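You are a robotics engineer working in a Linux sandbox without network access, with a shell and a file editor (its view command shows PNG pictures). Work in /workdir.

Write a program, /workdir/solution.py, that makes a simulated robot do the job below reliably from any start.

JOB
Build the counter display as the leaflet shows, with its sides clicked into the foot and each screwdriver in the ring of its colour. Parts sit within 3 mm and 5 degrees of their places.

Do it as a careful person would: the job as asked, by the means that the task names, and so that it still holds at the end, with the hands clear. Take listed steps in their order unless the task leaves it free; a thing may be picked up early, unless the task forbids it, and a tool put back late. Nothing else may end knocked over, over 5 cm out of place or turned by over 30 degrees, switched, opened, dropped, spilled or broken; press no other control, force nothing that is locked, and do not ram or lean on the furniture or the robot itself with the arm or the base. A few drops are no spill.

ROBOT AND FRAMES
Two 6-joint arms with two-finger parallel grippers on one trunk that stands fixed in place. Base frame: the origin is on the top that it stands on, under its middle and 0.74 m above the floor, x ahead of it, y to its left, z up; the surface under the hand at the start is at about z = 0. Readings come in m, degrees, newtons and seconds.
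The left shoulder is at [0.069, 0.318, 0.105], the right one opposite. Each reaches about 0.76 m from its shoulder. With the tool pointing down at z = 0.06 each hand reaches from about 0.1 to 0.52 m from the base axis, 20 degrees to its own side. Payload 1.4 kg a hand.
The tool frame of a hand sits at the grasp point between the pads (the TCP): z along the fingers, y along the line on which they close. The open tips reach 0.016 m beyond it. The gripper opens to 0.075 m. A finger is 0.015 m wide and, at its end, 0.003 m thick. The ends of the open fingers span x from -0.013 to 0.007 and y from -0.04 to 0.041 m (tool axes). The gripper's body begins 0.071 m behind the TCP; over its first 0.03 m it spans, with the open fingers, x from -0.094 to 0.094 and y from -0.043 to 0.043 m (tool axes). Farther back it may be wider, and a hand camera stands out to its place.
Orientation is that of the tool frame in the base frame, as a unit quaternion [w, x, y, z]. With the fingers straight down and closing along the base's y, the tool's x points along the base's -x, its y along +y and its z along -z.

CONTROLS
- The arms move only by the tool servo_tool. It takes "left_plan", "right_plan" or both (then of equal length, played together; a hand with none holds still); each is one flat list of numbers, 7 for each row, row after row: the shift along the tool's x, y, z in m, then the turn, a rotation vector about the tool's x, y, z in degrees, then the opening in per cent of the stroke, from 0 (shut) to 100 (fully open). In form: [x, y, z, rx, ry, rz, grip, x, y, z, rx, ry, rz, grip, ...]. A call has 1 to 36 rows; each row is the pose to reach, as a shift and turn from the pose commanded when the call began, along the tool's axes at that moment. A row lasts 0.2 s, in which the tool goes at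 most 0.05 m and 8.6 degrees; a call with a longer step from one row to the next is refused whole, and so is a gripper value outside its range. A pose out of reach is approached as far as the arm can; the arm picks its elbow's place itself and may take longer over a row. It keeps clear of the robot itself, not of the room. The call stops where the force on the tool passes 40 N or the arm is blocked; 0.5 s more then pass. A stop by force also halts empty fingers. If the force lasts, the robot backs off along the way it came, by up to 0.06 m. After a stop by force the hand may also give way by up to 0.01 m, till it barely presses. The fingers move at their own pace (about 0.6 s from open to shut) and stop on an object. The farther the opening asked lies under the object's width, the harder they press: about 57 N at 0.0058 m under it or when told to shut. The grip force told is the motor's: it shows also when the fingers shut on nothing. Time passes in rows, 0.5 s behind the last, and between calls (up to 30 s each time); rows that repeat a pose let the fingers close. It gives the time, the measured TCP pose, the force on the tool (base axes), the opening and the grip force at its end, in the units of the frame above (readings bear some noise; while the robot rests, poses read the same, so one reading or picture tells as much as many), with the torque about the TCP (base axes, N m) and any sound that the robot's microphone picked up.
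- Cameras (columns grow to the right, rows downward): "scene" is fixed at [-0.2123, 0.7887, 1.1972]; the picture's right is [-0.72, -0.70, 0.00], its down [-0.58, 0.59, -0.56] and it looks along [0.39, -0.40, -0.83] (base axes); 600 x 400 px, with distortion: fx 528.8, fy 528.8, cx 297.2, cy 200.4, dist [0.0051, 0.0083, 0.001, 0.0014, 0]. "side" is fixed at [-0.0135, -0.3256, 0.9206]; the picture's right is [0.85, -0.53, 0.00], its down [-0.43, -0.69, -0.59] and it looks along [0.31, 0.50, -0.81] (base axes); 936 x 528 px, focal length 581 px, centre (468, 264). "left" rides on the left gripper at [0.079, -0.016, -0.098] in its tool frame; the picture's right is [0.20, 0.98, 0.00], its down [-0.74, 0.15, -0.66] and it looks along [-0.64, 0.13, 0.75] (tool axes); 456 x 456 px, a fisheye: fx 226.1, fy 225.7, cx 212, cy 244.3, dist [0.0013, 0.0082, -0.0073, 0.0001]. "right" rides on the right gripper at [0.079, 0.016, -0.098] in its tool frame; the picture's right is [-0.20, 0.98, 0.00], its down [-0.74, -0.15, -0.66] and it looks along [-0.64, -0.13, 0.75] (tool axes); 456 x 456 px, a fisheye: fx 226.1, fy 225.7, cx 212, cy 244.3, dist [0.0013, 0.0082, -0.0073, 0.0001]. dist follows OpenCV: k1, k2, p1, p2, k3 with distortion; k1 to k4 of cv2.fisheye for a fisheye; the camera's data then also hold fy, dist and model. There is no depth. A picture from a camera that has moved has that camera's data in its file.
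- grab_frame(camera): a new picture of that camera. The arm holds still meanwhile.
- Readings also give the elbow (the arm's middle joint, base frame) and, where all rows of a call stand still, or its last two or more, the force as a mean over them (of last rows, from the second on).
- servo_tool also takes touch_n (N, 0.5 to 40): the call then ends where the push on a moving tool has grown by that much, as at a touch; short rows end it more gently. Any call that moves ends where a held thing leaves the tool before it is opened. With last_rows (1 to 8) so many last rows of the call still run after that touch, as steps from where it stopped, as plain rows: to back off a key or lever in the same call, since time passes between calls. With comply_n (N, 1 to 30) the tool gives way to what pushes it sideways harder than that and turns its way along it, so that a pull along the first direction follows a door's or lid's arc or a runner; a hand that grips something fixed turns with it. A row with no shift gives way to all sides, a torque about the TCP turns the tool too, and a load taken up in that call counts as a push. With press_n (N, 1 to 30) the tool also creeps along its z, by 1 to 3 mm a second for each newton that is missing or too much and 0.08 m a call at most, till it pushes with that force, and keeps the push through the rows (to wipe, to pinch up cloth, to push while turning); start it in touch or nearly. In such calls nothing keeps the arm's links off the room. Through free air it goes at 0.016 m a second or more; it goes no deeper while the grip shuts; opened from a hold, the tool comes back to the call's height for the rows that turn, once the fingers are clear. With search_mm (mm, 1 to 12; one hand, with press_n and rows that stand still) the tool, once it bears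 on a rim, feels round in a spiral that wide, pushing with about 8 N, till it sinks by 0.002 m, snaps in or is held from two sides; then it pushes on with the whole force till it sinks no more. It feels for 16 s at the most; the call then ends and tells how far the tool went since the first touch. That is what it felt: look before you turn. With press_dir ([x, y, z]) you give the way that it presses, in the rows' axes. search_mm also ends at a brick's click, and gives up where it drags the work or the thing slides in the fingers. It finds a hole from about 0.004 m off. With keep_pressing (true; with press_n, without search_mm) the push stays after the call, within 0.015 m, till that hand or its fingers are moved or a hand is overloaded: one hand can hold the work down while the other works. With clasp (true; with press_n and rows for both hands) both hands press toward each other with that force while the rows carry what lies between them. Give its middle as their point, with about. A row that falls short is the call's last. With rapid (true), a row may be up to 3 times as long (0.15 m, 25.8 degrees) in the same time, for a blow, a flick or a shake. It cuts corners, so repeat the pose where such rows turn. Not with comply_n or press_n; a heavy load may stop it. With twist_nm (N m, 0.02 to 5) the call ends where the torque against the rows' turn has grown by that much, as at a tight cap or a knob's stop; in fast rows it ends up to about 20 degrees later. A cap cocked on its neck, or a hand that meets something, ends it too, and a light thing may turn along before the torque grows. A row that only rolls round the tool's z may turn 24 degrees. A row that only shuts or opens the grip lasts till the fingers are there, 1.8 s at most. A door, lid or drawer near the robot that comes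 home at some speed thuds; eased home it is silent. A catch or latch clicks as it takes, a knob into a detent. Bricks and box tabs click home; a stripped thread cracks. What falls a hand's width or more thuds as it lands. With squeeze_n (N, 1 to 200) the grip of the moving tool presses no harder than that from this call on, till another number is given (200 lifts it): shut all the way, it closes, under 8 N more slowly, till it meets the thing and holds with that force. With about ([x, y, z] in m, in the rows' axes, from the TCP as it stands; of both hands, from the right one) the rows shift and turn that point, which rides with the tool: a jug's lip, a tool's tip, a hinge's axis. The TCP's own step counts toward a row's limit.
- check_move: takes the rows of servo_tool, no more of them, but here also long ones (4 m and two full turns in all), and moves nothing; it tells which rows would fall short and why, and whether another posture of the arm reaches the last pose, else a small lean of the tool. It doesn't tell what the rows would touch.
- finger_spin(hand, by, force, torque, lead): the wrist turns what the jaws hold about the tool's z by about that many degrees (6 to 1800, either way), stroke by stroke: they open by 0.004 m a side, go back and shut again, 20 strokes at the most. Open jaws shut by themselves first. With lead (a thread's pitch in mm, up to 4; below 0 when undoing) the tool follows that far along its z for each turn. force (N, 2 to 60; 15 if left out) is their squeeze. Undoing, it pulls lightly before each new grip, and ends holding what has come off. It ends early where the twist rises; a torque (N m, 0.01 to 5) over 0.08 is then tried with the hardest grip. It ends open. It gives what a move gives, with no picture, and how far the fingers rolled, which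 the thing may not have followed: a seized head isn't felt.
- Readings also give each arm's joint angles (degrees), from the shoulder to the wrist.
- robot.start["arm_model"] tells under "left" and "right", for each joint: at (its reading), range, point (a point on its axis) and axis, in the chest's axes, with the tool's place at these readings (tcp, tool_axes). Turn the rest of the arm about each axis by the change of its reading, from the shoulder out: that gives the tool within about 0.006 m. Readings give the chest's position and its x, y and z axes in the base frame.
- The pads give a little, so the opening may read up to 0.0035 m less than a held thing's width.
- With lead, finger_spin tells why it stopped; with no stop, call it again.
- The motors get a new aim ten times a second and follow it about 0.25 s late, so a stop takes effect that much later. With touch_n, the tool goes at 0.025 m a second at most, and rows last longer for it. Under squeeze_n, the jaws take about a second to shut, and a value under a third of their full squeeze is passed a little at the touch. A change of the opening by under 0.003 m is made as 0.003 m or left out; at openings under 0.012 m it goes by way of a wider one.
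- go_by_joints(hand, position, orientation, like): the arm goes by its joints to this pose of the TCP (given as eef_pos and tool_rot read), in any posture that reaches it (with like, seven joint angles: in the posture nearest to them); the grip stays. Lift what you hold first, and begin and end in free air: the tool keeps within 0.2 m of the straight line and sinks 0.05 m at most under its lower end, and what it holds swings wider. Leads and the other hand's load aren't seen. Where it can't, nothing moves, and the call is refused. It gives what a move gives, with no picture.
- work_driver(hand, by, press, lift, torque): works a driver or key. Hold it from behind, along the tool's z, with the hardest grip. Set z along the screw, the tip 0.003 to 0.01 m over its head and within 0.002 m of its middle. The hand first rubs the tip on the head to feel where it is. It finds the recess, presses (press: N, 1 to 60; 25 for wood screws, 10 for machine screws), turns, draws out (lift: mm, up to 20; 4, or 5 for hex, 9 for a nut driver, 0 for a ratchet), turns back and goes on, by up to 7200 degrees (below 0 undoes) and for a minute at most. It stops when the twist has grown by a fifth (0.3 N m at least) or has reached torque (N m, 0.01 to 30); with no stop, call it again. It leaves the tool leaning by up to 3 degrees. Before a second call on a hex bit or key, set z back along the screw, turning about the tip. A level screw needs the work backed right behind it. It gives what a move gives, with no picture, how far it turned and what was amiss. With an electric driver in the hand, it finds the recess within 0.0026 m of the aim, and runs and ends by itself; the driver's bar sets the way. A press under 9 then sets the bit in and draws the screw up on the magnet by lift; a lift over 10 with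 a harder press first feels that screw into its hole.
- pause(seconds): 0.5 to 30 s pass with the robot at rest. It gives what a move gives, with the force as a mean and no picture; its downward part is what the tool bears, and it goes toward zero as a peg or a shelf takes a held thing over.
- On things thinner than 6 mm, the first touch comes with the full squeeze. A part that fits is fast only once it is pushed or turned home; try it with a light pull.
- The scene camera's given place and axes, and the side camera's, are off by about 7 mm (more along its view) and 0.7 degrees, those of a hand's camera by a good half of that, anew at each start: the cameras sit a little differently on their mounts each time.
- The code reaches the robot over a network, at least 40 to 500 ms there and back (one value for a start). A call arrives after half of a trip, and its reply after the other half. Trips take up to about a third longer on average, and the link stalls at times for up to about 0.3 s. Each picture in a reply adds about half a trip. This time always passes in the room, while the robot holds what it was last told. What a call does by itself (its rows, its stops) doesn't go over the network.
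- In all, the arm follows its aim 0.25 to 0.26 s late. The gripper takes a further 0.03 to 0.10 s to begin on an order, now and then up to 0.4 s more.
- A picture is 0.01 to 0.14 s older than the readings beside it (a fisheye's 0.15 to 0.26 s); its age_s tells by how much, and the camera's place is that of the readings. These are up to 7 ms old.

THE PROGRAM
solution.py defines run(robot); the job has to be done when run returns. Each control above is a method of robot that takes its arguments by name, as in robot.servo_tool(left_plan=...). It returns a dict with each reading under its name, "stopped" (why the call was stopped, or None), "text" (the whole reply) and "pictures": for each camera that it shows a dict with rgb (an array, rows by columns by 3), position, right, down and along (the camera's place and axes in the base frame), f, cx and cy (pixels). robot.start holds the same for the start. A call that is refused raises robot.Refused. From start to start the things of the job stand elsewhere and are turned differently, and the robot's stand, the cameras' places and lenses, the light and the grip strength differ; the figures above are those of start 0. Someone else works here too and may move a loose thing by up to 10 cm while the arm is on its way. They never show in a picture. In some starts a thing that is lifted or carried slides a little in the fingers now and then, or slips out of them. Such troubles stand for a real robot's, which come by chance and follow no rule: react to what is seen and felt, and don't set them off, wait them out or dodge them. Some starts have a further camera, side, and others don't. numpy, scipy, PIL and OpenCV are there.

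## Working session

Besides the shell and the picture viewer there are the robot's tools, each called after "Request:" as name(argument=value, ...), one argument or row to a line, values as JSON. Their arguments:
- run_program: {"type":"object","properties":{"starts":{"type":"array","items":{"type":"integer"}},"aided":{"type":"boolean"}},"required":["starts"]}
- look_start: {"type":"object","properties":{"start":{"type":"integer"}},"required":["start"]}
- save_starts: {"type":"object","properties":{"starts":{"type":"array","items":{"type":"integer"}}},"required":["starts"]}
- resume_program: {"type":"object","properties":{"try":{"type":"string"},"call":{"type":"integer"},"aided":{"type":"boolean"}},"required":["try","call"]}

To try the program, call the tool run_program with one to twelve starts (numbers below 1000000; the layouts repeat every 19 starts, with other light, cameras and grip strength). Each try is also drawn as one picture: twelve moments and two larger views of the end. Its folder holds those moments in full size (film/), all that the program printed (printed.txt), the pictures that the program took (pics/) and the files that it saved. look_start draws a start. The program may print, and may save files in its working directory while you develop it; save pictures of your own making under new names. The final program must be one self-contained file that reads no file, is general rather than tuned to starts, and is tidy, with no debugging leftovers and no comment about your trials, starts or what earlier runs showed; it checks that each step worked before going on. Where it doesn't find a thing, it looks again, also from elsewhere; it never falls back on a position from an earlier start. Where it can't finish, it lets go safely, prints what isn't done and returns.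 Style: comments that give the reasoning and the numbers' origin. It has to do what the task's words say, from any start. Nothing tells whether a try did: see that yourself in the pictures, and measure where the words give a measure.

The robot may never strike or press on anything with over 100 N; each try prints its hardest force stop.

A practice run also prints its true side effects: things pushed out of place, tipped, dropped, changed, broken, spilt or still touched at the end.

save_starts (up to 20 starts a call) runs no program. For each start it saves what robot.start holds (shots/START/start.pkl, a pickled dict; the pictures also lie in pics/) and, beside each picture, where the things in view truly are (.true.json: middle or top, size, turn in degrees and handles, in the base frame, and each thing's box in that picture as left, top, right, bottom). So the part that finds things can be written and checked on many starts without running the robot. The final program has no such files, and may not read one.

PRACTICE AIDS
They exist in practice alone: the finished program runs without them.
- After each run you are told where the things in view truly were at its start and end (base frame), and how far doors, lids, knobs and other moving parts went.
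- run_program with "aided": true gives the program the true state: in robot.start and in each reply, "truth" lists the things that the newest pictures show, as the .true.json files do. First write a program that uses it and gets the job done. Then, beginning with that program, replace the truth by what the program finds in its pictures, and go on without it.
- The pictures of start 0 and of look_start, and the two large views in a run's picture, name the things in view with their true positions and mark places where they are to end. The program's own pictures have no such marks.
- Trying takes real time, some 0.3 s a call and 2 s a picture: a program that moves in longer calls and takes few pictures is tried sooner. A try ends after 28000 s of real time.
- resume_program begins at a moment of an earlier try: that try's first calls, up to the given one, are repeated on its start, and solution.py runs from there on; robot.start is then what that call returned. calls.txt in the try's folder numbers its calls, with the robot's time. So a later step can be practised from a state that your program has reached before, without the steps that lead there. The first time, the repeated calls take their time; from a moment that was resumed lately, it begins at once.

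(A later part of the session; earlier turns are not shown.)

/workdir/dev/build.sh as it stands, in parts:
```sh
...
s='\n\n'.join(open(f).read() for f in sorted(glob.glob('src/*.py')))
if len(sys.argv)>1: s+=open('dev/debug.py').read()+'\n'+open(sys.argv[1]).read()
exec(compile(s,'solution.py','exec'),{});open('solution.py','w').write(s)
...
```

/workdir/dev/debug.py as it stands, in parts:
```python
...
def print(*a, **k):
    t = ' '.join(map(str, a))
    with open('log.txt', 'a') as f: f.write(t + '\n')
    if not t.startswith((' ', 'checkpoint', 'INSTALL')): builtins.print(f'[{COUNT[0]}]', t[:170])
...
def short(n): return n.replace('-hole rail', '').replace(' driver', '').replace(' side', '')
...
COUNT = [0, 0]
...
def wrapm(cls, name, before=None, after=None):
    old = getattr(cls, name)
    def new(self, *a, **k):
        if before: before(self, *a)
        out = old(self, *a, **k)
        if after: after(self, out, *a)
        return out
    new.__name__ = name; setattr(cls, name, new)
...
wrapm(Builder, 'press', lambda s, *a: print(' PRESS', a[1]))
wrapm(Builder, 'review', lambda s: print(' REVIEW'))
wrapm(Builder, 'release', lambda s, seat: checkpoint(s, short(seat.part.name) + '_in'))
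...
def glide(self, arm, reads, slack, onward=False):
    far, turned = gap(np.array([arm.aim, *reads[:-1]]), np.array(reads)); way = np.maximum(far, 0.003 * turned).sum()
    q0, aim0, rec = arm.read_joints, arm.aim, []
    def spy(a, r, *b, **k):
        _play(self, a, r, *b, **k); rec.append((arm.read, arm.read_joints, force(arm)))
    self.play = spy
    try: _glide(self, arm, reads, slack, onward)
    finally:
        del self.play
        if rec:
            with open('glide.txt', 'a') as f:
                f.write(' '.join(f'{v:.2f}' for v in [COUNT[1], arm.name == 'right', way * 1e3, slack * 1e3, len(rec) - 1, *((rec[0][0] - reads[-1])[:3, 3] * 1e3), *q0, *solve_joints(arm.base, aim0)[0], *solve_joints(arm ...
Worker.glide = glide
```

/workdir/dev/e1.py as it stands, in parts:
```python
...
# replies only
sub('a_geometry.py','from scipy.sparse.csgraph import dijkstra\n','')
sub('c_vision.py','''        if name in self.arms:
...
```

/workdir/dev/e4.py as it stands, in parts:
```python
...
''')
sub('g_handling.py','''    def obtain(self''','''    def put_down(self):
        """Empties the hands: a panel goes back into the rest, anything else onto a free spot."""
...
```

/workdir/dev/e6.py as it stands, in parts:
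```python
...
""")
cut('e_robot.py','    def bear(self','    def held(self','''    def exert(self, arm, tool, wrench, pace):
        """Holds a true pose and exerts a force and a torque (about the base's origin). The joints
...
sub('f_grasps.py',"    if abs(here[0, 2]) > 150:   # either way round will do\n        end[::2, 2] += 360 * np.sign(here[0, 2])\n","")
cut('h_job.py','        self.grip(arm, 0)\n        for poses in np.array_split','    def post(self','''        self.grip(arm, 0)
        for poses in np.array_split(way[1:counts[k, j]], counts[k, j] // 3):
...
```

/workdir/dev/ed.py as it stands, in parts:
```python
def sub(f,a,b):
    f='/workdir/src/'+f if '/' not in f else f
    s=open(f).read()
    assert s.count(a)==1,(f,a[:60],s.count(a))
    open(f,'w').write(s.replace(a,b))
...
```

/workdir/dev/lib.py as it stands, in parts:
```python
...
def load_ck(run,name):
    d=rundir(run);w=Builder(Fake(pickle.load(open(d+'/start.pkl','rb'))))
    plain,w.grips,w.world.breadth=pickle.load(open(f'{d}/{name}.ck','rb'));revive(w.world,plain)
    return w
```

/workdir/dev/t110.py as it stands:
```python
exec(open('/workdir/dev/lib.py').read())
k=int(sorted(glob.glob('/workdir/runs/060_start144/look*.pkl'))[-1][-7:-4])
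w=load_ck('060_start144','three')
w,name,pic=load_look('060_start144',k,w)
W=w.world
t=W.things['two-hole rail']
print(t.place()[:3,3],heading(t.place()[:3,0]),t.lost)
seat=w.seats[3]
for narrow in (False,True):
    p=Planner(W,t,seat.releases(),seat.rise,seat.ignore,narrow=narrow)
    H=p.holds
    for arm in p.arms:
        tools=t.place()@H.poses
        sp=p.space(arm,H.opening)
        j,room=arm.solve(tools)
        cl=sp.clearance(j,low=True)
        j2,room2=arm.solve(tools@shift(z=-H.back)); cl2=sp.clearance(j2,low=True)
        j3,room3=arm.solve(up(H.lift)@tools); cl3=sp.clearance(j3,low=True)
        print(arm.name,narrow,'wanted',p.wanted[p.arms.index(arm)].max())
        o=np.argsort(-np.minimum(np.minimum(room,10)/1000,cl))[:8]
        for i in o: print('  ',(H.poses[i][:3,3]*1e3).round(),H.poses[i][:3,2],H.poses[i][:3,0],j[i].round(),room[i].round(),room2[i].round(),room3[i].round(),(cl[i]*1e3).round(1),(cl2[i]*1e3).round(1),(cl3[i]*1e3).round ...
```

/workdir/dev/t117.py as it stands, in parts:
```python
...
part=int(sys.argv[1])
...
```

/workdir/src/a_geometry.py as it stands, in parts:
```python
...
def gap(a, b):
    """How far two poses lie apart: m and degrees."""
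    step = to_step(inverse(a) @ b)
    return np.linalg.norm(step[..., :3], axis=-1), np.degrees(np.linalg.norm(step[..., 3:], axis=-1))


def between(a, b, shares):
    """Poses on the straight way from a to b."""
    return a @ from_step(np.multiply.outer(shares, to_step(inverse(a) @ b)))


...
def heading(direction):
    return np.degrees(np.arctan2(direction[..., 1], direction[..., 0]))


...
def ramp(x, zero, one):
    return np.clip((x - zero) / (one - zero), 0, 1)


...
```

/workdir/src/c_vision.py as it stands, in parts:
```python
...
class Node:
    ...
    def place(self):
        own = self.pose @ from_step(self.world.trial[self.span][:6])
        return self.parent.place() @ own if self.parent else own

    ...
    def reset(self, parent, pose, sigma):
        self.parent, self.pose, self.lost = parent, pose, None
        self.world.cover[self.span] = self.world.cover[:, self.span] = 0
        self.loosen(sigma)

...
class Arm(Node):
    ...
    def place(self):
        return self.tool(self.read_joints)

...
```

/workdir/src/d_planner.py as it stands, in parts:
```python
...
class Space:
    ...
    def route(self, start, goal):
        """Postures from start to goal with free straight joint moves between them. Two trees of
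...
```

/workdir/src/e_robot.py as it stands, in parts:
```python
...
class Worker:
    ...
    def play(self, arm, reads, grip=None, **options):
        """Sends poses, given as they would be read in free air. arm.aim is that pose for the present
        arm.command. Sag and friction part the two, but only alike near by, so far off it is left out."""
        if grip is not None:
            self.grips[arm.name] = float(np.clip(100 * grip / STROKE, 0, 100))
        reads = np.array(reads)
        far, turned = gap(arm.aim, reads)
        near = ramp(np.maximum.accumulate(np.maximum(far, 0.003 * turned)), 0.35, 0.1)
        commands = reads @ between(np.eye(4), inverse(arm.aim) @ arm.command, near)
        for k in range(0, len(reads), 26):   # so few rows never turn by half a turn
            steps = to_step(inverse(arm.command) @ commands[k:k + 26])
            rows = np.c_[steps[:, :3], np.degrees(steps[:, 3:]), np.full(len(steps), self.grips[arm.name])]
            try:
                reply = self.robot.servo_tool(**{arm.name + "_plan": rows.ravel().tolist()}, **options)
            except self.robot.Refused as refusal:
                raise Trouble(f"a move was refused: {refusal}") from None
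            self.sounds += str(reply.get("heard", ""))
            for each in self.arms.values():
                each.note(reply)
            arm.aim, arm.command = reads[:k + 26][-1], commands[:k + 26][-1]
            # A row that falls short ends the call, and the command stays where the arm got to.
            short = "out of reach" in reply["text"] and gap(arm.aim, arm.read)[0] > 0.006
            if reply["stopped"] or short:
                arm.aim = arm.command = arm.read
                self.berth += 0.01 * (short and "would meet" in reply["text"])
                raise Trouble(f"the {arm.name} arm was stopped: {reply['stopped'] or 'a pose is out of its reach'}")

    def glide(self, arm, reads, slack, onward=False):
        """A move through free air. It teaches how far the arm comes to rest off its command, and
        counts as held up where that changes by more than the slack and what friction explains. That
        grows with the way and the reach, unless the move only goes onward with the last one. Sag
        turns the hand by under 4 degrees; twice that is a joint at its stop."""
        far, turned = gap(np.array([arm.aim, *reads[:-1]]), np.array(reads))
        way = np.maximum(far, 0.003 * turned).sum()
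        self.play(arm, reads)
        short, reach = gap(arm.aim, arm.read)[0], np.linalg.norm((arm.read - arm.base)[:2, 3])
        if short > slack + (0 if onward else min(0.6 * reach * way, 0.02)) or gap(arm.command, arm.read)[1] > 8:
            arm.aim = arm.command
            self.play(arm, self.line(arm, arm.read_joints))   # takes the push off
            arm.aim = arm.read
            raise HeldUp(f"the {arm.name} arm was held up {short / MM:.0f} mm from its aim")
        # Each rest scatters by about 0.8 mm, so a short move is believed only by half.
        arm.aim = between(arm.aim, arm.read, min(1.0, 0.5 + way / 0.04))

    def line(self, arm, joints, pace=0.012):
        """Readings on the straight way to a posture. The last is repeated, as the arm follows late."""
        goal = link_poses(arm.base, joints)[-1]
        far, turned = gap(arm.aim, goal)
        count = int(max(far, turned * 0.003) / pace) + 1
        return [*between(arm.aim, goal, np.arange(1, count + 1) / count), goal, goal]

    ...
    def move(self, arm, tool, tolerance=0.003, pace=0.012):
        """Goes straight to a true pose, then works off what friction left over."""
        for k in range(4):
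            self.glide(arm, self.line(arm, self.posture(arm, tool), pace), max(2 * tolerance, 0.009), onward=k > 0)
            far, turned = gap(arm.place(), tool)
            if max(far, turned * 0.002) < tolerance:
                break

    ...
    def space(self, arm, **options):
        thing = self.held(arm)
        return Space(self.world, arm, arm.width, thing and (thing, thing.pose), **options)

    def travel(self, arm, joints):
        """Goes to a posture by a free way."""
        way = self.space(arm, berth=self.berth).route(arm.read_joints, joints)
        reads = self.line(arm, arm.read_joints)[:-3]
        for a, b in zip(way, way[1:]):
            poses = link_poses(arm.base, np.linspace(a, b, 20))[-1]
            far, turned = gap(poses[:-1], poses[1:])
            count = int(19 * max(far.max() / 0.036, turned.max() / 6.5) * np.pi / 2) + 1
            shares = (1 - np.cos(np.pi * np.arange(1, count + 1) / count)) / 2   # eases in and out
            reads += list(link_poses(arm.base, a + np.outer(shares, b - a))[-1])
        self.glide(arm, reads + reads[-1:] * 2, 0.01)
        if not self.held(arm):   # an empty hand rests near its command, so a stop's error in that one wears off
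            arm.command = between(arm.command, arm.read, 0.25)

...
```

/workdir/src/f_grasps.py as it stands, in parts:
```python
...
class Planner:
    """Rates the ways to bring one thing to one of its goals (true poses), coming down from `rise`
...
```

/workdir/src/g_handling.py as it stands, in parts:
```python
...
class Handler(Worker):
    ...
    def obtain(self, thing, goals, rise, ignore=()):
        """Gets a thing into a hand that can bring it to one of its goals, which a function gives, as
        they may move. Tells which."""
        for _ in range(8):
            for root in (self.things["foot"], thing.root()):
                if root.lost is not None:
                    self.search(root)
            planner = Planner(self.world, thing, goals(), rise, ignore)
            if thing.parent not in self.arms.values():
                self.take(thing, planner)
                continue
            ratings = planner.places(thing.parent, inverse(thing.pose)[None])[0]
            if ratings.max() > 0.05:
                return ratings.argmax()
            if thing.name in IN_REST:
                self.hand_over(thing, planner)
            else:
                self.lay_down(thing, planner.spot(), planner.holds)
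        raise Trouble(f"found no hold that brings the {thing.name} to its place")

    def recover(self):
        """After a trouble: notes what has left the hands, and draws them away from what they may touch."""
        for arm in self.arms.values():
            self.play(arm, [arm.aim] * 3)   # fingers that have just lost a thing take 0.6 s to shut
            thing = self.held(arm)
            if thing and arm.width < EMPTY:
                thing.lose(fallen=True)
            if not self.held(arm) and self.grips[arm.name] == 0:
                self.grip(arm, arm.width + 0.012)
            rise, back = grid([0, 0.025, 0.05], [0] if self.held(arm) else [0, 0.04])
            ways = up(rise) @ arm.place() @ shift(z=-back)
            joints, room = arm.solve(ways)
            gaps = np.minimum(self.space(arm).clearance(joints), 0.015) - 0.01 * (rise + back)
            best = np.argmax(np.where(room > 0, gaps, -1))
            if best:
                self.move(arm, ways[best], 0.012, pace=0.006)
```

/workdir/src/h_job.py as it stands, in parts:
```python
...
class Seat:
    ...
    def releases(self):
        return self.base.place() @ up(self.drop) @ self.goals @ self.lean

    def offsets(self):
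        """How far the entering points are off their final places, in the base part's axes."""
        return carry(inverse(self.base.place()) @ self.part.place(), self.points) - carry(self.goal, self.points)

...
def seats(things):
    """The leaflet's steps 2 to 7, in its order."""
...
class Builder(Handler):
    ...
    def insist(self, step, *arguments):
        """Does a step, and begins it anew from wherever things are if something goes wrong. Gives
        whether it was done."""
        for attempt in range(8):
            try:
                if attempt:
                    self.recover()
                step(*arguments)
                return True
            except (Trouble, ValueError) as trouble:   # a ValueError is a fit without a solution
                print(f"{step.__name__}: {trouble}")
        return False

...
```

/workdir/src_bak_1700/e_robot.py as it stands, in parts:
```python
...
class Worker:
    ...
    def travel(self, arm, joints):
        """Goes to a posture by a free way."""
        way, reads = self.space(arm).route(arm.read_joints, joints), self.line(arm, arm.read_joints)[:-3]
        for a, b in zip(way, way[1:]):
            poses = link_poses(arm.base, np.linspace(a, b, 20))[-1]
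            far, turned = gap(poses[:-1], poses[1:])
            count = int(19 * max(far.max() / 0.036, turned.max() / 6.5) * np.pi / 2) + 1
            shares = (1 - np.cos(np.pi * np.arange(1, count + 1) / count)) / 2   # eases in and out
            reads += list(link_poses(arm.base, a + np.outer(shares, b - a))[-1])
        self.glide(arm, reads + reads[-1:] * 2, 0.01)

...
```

```bash
cd /workdir && cat > /tmp/e.py <<'P'
exec(open('dev/ed.py').read())
sub('a_geometry.py','''def between(a, b, shares):''','''def stride(a, b):
    """The gap as one length: a degree moves the far ends of the hand and its load by about 3 mm."""
    far, turned = gap(a, b)
    return np.maximum(far, 0.003 * turned)


def between(a, b, shares):''')
sub('e_robot.py','''        reads = np.array(reads)
        far, turned = gap(arm.aim, reads)
        near = ramp(np.maximum.accumulate(np.maximum(far, 0.003 * turned)), 0.35, 0.1)
''','''        reads = np.array(reads)
        near = ramp(np.maximum.accumulate(stride(arm.aim, reads)), 0.35, 0.1)
''')
sub('e_robot.py','''gap(arm.aim, arm.read)[0] > 0.006''','''stride(arm.aim, arm.read) > 0.008''')
sub('e_robot.py','''        far, turned = gap(np.array([arm.aim, *reads[:-1]]), np.array(reads))
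        way = np.maximum(far, 0.003 * turned).sum()
''','''        way = stride(np.array([arm.aim, *reads[:-1]]), np.array(reads)).sum()
''')
sub('e_robot.py','''            arm.aim = arm.command
            self.play''','''            self.play''')
sub('e_robot.py','''        far, turned = gap(arm.aim, goal)
        count = int(max(far, turned * 0.003) / pace) + 1
''','''        count = int(stride(arm.aim, goal) / pace) + 1
''')
sub('e_robot.py','''thing and (thing, thing.pose), **options)''','''thing and (thing, thing.pose), berth=self.berth, **options)''')
sub('e_robot.py','''        way = self.space(arm, berth=self.berth).route(arm.read_joints, joints)
        reads = self.line(arm, arm.read_joints)[:-3]
''','''        way, reads = self.space(arm).route(arm.read_joints, joints), self.line(arm, arm.read_joints)[:-3]
''')
sub('e_robot.py','''Sag and friction part the two, but only alike near by, so far off it is left out."""''','''Sag and friction set the two apart; that holds near by, and fades on a long way."""''')
sub('e_robot.py','''# an empty hand rests near its command, so a stop's error in that one wears off''','''# an empty hand rests near its command, which mends the reckoning after a stop''')
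sub('g_handling.py','''            if best:
                self.move(arm, ways[best], 0.012, pace=0.006)''','''            if best:
                with contextlib.suppress(Trouble):   # the step's own way out may still be free
                    self.move(arm, ways[best], 0.012, pace=0.006)''')
sub('h_job.py','''        whether it was done."""
''','''        whether it was done."""
        self.berth = 0.0
''')
sub('dev/debug.py','''        return r
_init''','''        if 'out of reach' in r['text']: print('   SHORT', COUNT[1], len(k[h + '_plan']) // 7, r['text'].split('as far as the arm can:')[1].split('\\n')[0])
        return r
_init''')
sub('dev/debug.py','''*rec[0][1], *rec[0][2]])''','''*rec[0][1], *rec[0][2], *gap(arm.command, arm.read) * np.array([1e3, 1])])''')
sub('dev/debug.py','''wrapm(Builder, 'review', lambda s: print(' REVIEW'))''','''wrapm(Builder, 'review', lambda s: print(' REVIEW'), lambda s, o: print(' REVIEWED sign', (s.seats[4].offsets() * 1e3).ravel().round(1), [short(t.part.name) for t in s.seats if not t.done]))''')
P
python3 /tmp/e.py && dev/build.sh dev/x0.py && python3 dev/t110.py && cat dev/t117.py
```

```text
[ 0.1  -0.08 -0.  ] -170.1711261770408 None
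left False wanted 1.0
   [ 0.  0. 23.] [ 0.    0.09 -1.  ] [-0.   -1.   -0.09] [-83.  32.  86.  58.   2.  -1.] 30.0 25.0 25.0 4.9 4.0 4.3
   [ 0. 30. 23.] [ 0.    0.26 -0.97] [-0.   -0.97 -0.26] [-83.  29.  90.  47.   1.  -1.] 32.0 31.0 30.0 3.8 2.3 3.1
   [ 0. 75. 23.] [ 0.    0.42 -0.91] [-0.   -0.91 -0.42] [-83.  30.  90.  36.   1.  -1.] 32.0 32.0 30.0 3.2 2.8 4.1
   [ 0. 45. 23.] [ 0.    0.26 -0.97] [-0.   -0.97 -0.26] [-83.  32.  85.  48.   1.  -1.] 30.0 29.0 28.0 2.9 4.3 5.1
   [  0. -15.  23.] [ 0.    0.09 -1.  ] [-0.   -1.   -0.09] [-83.  29.  91.  56.   2.  -2.] 32.0 27.0 27.0 2.8 2.0 2.3
   [ 0.  0. 23.] [ 0.    0.26 -0.97] [-0.   -0.97 -0.26] [-83.  23.  99.  44.   1.  -2.] 37.0 36.0 35.0 2.3 1.7 2.8
   [ 0. 15. 23.] [ 0.    0.26 -0.97] [-0.   -0.97 -0.26] [-83.  26.  95.  45.   1.  -2.] 35.0 34.0 33.0 1.8 2.5 1.8
   [  0. -30.  23.] [-0.   -0.09 -1.  ] [-0.   -1.    0.09] [-83.  35.  83.  68.   2.  -1.] 20.0 15.0 15.0 1.1 3.0 3.2
right False wanted 1.0
   [ 0. 15. 23.] [ 0.   -0.42 -0.91] [-0.    0.91 -0.42] [ 68. -21. 146.  38. -13. -28.] 27.0 24.0 27.0 9.9 -4.9 4.6
   [ 0. 45. 23.] [ 0.   -0.09 -1.  ] [-0.    1.   -0.09] [ 73.  -9. 137.  53.  -2. -26.] 35.0 28.0 28.0 7.5 9.2 11.1
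   [ 0. 30. 23.] [ 0.   -0.09 -1.  ] [-0.    1.   -0.09] [ 74.  -6. 135.  53.  -2. -24.] 35.0 29.0 29.0 3.3 4.5 3.4
   [ 0.  0. 23.] [ 0.   -0.42 -0.91] [-0.    0.91 -0.42] [ 71. -18. 144.  36. -12. -25.] 30.0 28.0 31.0 2.8 8.2 2.8
   [ 0. 15. 23.] [ 0.   -0.26 -0.97] [-0.    0.97 -0.26] [ 73. -12. 139.  45.  -7. -25.] 35.0 33.0 35.0 2.8 6.0 2.8
   [ 0. 30. 23.] [ 0.   -0.26 -0.97] [-0.    0.97 -0.26] [ 71. -15. 141.  46.  -7. -27.] 31.0 29.0 31.0 2.4 4.5 10.0
   [ 0. 30. 23.] [ 0.   -0.42 -0.91] [-0.    0.91 -0.42] [ 66. -24. 148.  40. -14. -30.] 23.0 20.0 23.0 1.7 -16.9 -8.3
   [ 0. 60. 23.] [-0.    0.09 -1.  ] [-0.    1.    0.09] [ 74.  -3. 134.  59.   2. -24.] 29.0 22.0 22.0 0.1 15.5 14.5
left True wanted 1.0
   [ 0.  0. 23.] [ 0.    0.09 -1.  ] [-0.   -1.   -0.09] [-83.  32.  86.  58.   2.  -1.] 30.0 25.0 25.0 4.9 4.0 4.3
   [ 0. 30. 23.] [ 0.    0.26 -0.97] [-0.   -0.97 -0.26] [-83.  29.  90.  47.   1.  -1.] 32.0 31.0 30.0 3.8 2.3 3.1
   [ 0. 75. 23.] [ 0.    0.42 -0.91] [-0.   -0.91 -0.42] [-83.  30.  90.  36.   1.  -1.] 32.0 32.0 30.0 3.2 2.8 4.1
   [ 0. 45. 23.] [ 0.    0.26 -0.97] [-0.   -0.97 -0.26] [-83.  32.  85.  48.   1.  -1.] 30.0 29.0 28.0 2.9 4.3 5.1
   [  0. -15.  23.] [ 0.    0.09 -1.  ] [-0.   -1.   -0.09] [-83.  29.  91.  56.   2.  -2.] 32.0 27.0 27.0 2.8 2.0 2.3
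   [ 0.  0. 23.] [ 0.    0.26 -0.97] [-0.   -0.97 -0.26] [-83.  23.  99.  44.   1.  -2.] 37.0 36.0 35.0 2.3 1.7 2.8
   [ 0. 15. 23.] [ 0.    0.26 -0.97] [-0.   -0.97 -0.26] [-83.  26.  95.  45.   1.  -2.] 35.0 34.0 33.0 1.8 2.5 1.8
   [  0. -30.  23.] [-0.   -0.09 -1.  ] [-0.   -1.    0.09] [-83.  35.  83.  68.   2.  -1.] 20.0 15.0 15.0 1.1 3.0 3.2
right True wanted 1.0
   [ 0. 15. 23.] [ 0.   -0.42 -0.91] [-0.    0.91 -0.42] [ 68. -21. 146.  38. -13. -28.] 27.0 24.0 27.0 9.9 -4.9 4.6
   [ 0.  0. 23.] [ 0.   -0.42 -0.91] [-0.    0.91 -0.42] [ 71. -18. 144.  36. -12. -25.] 30.0 28.0 31.0 9.1 8.2 9.1
   [ 0. 15. 23.] [ 0.   -0.26 -0.97] [-0.    0.97 -0.26] [ 73. -12. 139.  45.  -7. -25.] 35.0 33.0 35.0 9.0 11.4 9.0
   [ 0. 45. 23.] [ 0.   -0.09 -1.  ] [-0.    1.   -0.09] [ 73.  -9. 137.  53.  -2. -26.] 35.0 28.0 28.0 7.5 9.2 11.1
   [ 0. 30. 23.] [ 0.   -0.09 -1.  ] [-0.    1.   -0.09] [ 74.  -6. 135.  53.  -2. -24.] 35.0 29.0 29.0 6.1 10.2 9.4
   [  0. -15.  23.] [ 0.   -0.42 -0.91] [-0.    0.91 -0.42] [ 73. -14. 142.  35. -11. -23.] 32.0 32.0 35.0 4.9 8.3 6.5
   [ 0.  0. 23.] [ 0.   -0.26 -0.97] [-0.    0.97 -0.26] [ 74.  -9. 137.  44.  -6. -23.] 38.0 37.0 37.0 4.0 7.5 6.4
   [ 0. 60. 23.] [-0.    0.09 -1.  ] [-0.    1.    0.09] [ 74.  -3. 134.  59.   2. -24.] 29.0 22.0 22.0 3.8 16.0 14.5
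# Monte Carlo: can a moved rail/driver be taken at all?
exec(open('/workdir/dev/lib.py').read())
runs={}
for d in sorted(glob.glob('/workdir/runs/0[4-6]*_start*')):
    if os.path.exists(d+'/green.ck') and os.path.exists(d+'/front.ck'):
        s=int(d.split('start')[1]);P=true_poses(truth(s))
        plain=pickle.load(open(d+'/front.ck','rb'))[0]
        p=[dd['pose'] for dd in plain[0] if dd.get('name')=='foot'][0]
        if np.linalg.norm((p-P['foot'])[:2,3])<0.015: runs[s%19]=d[14:]
order=['foot','first','second','three','two','sign','yellow','blue','red','orange','green']
rng=np.random.default_rng(1);bad=[];tot={}
part=int(sys.argv[1])
for lay in sorted(runs)[part::2]:
    for k,ck in enumerate(order[:-1]):
        if k in (0,1,4): continue
        w=load_ck(runs[lay],ck);W=w.world;seat=w.seats[k];t=seat.part
        if t.parent is not None or t.lost is not None: continue
        level=t.place()@inverse(t.shape.stances[0][0]);p0=t.place()
        a=np.arange(24)*np.pi/12+rng.uniform(0,.26);r=rng.uniform(.05,.1,24)
        D=shift(r*np.cos(a),r*np.sin(a))
        pts=footprint(t,D@level)
        room=np.min([o.distance(pts).min(1) for o in W.known() if o is not t],0)
        room=np.minimum(room,(np.linalg.norm(pts[...,:2],axis=-1)-.05).min(1))
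        for y in (-.3,.3): room=np.minimum(room,box_distance(pts-[.06,y,.013],np.array([.036,.1,.02])).min(1))
        ok=(room>0.008)&(pts[...,0].min(1)>0.0)
        Ps=[Planner(W,t,p0[None],0,narrow=n) for n in (False,True)]
        for d in D[ok]:
            res=[]
            for P in Ps:
                res.append(max(np.minimum(P.picks(arm,d@p0,P.holds.poses)[:,0],P.fits).max() for arm in P.arms))
                if res[-1]>0: break
            key=t.name if t.name in RINGS else 'stubby' if t.shape.butt<.08 else 'long'
            c=tot.setdefault(key,[0,0,0]);c[0]+=1;c[1]+=len(res)>1;c[2]+=res[-1]<=0
            if res[-1]<=0:
                bad.append((runs[lay],ck,k,d));print(lay,t.name,((d@p0)[:2,3]*1e3).round(),round(heading((d@level)[:3,0])),flush=True)
print(tot);pickle.dump(bad,open(f'/tmp/bad{part}.pkl','wb'))
```

```bash
cd /workdir && cat > dev/t123.py <<'P'
# outlook per seat on the foot.ck of recent runs
exec(open('/workdir/dev/lib.py').read())
part=int(sys.argv[1])
runs=[d for d in sorted(glob.glob('/workdir/runs/0*')) if os.path.exists(d+'/foot.ck') and os.path.basename(d)[:3] in('056','059','060')]
for d in runs[part::2]:
    run=os.path.basename(d);w=load_ck(run,'foot');f=w.things['foot'].place();out=[];al=[]
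    for seat in w.seats:
        p=Planner(w.world,seat.part,seat.releases(),seat.rise,seat.ignore)
        out.append(p.wanted[:,p.holds.costs<1].max());al.append(p.wanted.max());seat.part.reset(seat.base,seat.goal,seat.loose)
    print(run,int(run.split('start')[1])%19,(f[:2,3]*1e3).round(),round(heading(f[:3,0])),np.array(out),round(min(al),2),'slid' if 'SLIDE' in open(d+'/log.txt').read() else '', '<<<' if min(out)<=.3 else '')
P
(python3 dev/t123.py 0 > /tmp/o0 & python3 dev/t123.py 1 > /tmp/o1; wait; cat /tmp/o0 /tmp/o1 | sort -k2 -n)
```

```text
056_start114 0 [332. 158.] 11 [1. 1. 1. 1. 1. 1. 1. 1. 1. 1.] 1.0  
059_start133 0 [331. 159.] 11 [1. 1. 1. 1. 1. 1. 1. 1. 1. 1.] 1.0  
056_start115 1 [328. 371.] -6 [1. 1. 1. 1. 1. 1. 1. 1. 1. 1.] 1.0  
059_start134 1 [328. 373.] -6 [1. 1. 1. 1. 1. 1. 1. 1. 1. 1.] 1.0  
056_start116 2 [324. 385.] -5 [1. 1. 1. 1. 1. 1. 1. 1. 1. 1.] 1.0 slid 
059_start135 2 [322. 345.] -1 [1. 1. 1. 1. 1. 1. 1. 1. 1. 1.] 1.0 slid 
056_start117 3 [345. 159.] -5 [1. 1. 1. 1. 1. 1. 1. 1. 1. 1.] 1.0  
059_start136 3 [348. 159.] -5 [1. 1. 1. 1. 1. 1. 1. 1. 1. 1.] 1.0  
056_start118 4 [343. 364.] 6 [1.   1.   0.82 1.   1.   1.   1.   1.   1.   1.  ] 0.82  
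059_start137 4 [340. 366.] 5 [1.   1.   0.86 1.   1.   1.   1.   1.   1.   1.  ] 0.86  
060_start156 4 [337. 369.] 6 [1.   1.   0.89 1.   1.   1.   1.   1.   1.   1.  ] 0.89  
056_start119 5 [339. 180.] -3 [1. 1. 1. 1. 1. 1. 1. 1. 1. 1.] 1.0  
059_start138 5 [338. 179.] -2 [1. 1. 1. 1. 1. 1. 1. 1. 1. 1.] 1.0  
056_start120 6 [361. 345.] 0 [1.   1.   0.88 1.   1.   1.   1.   1.   1.   1.  ] 0.88  
060_start139 6 [361. 343.] 1 [1.   1.   0.83 1.   1.   1.   1.   1.   1.   1.  ] 0.83  
056_start121 7 [315. -61.] 5 [1. 1. 1. 1. 1. 1. 1. 1. 1. 1.] 1.0  
060_start140 7 [247. -26.] 5 [1. 1. 1. 1. 1. 1. 1. 1. 1. 1.] 1.0  
056_start122 8 [324. 367.] 7 [1.   1.   0.81 1.   1.   1.   1.   1.   1.   1.  ] 0.81  
060_start141 8 [267. 372.] 9 [ 1.    1.    0.79  1.    1.    1.    0.52  1.    1.   -0.01] 0.53  <<<
056_start123 9 [244. -37.] 1 [1. 1. 1. 1. 1. 1. 1. 1. 1. 1.] 1.0  
060_start142 9 [309. -47.] 8 [1. 1. 1. 1. 1. 1. 1. 1. 1. 1.] 1.0  
056_start124 10 [297. 166.] 0 [1. 1. 1. 1. 1. 1. 1. 1. 1. 1.] 1.0  
060_start143 10 [294. 166.] -1 [1. 1. 1. 1. 1. 1. 1. 1. 1. 1.] 1.0  
060_start144 11 [318. -48.] 18 [1. 1. 1. 1. 1. 1. 1. 1. 1. 1.] 1.0  
059_start126 12 [337. 272.] 7 [1. 1. 1. 1. 1. 1. 1. 1. 1. 1.] 1.0  
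060_start145 12 [337. 271.] 7 [1. 1. 1. 1. 1. 1. 1. 1. 1. 1.] 1.0  
059_start127 13 [325. 246.] 0 [1. 1. 1. 1. 1. 1. 1. 1. 1. 1.] 1.0  
060_start146 13 [323. 249.] 0 [1. 1. 1. 1. 1. 1. 1. 1. 1. 1.] 1.0  
059_start128 14 [351. 121.] -1 [1. 1. 1. 1. 1. 1. 1. 1. 1. 1.] 1.0  
060_start147 14 [351. 119.] -2 [1. 1. 1. 1. 1. 1. 1. 1. 1. 1.] 1.0  
059_start129 15 [330. 260.] -5 [1.  1.  0.6 1.  1.  1.  1.  1.  1.  1. ] 0.6  
060_start148 15 [333. 260.] -6 [1.   1.   0.58 1.   1.   1.   1.   1.   1.   1.  ] 0.58  
059_start130 16 [347. 345.] -3 [1. 1. 1. 1. 1. 1. 1. 1. 1. 1.] 1.0  
060_start149 16 [353. 342.] -3 [1. 1. 1. 1. 1. 1. 1. 1. 1. 1.] 1.0  
059_start131 17 [344.  87.] 2 [1. 1. 1. 1. 1. 1. 1. 1. 1. 1.] 1.0  
056_start113 18 [347. -55.] -7 [1.   1.   1.   1.   0.84 1.   1.   1.   1.   1.  ] 0.84 slid 
```

Request:
run_program(
  starts=[141],
)

```text
start 141: the program ran to its end; ended at 1375 s after 567 calls; force stops 0; side effects: none; picture: runs/066_start141/film.png
truly, at the start (base frame, m): display foot middle [0.324, 0.364, 0.013], turned -83.0 degrees; display sign middle [0.317, 0.031, 0.06], turned 9.0 degrees; green stubby screwdriver middle [0.227, 0.57, 0.013], turned -10.0 degrees; orange stubby screwdriver middle [0.234, 0.697, 0.013], turned 5.0 degrees; two-hole rail middle [0.092, 0.485, 0.007], turned -66.0 degrees; red screwdriver middle [0.387, 0.621, 0.013], turned 98.0 degrees; blue screwdriver middle [0.373, 0.704, 0.013], turned 93.0 degrees; yellow screwdriver middle [0.386, 0.554, 0.013], turned 95.0 degrees; three-hole rail middle [0.46, 0.356, 0.007], turned -84.0 degrees; stepped display side middle [0.256, 0.163, 0.101], turned -81.0 degrees; stepped display side middle [0.266, 0.094, 0.101], turned -81.0 degrees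; clear model cover middle [0.425, -0.17, 0.012], turned -90.0 degrees; wide bronze bush middle [0.27, -0.25, 0.005], turned -90.0 degrees; ratchet model base middle [0.325, -0.42, 0.037], turned -90.0 degrees; display leaflet middle [0.611, 0.328, 0.133], turned -92.0 degrees; toothed ratchet wheel middle [0.275, -0.16, 0.025], turned -90.0 degrees
truly, at the end (base frame, m): display foot middle [0.324, 0.364, 0.013], turned -83.0 degrees; display sign middle [0.375, 0.364, 0.216], turned 97.0 degrees; green stubby screwdriver middle [0.281, 0.396, 0.098], turned -103.0 degrees; orange stubby screwdriver middle [0.291, 0.321, 0.098], turned -125.0 degrees; two-hole rail middle [0.286, 0.359, 0.081], turned -83.0 degrees; red screwdriver middle [0.327, 0.436, 0.136], turned -113.0 degrees; blue screwdriver middle [0.335, 0.364, 0.136], turned -123.0 degrees; yellow screwdriver middle [0.345, 0.293, 0.136], turned -127.0 degrees; three-hole rail middle [0.336, 0.365, 0.129], turned -83.0 degrees; stepped display side middle [0.31, 0.473, 0.102], turned -83.0 degrees; stepped display side middle [0.338, 0.255, 0.102], turned -83.0 degrees; ratchet model base middle [0.325, -0.42, 0.037], turned -90.0 degrees; green model pawl middle [0.317, -0.623, 0.011], turned -82.0 degrees; wide bronze bush middle [0.27, -0.25, 0.005], turned -90.0 degrees; red model pawl middle [0.323, -0.733, 0.011], turned -98.0 degrees; toothed ratchet wheel middle [0.275, -0.16, 0.025], turned -90.0 degrees
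truly, parts that move: brown mailer right inner wall turns from 90 (shut) to 0 (open) degrees: -0 at the start, -0 to -0 on the way, -0 at the end
[197] The display is built.
```

```bash
cd /workdir
cat > dev/gs.py <<'P'
import sys,glob,numpy as np
np.set_printoptions(precision=1,suppress=True)
for run in sys.argv[1:]:
    A=[np.loadtxt(f) for f in glob.glob(f'/workdir/runs/{run}*/glide.txt')];A=np.vstack(A)
    for lo,hi in((0,10),(10,50),(50,300),(300,5000)):
        m=(A[:,2]>=lo)&(A[:,2]<hi)
        print(run,lo,hi,m.sum(),np.percentile(np.linalg.norm(A[m,5:8],axis=1),[50,90,99,100]),*([np.percentile(A[m,35],[50,90,100]),np.percentile(A[m,36],[50,90,100])] if A.shape[1]>35 else []))
P
python3 dev/gs.py 059 066; grep -h "SHORT\|REVIEW\|OUTLOOK\|call .* stopped" runs/066*/log.txt
```

```text
059 0 10 1012 [1.3 2.3 4.4 7.4]
059 10 50 575 [ 2.5  6.2 10.3 30.5]
059 50 300 377 [ 2.5  5.4  9.9 13.8]
059 300 5000 562 [ 3.2  5.5  8.1 13.6]
066 0 10 100 [1.4 3.6 5.1 5.8] [ 4.  16.3 19.7] [0.7 2.5 3.5]
066 10 50 59 [ 2.1  6.5 10.3 11.7] [ 3.3  6.9 19. ] [0.6 1.4 2.7]
066 50 300 37 [ 2.4  5.9  9.7 10.1] [ 2.4  5.8 10.6] [0.5 0.8 2.2]
066 300 5000 47 [1.9 4.1 5.3 5.3] [1.9 4.2 5.3] [0.5 0.9 1.6]
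 OUTLOOK 0.83
 OUTLOOK 0.83
 REVIEW
 REVIEWED sign [ 0.9 -1.  -0.3 -0.5 -1.  -0.1] []
```

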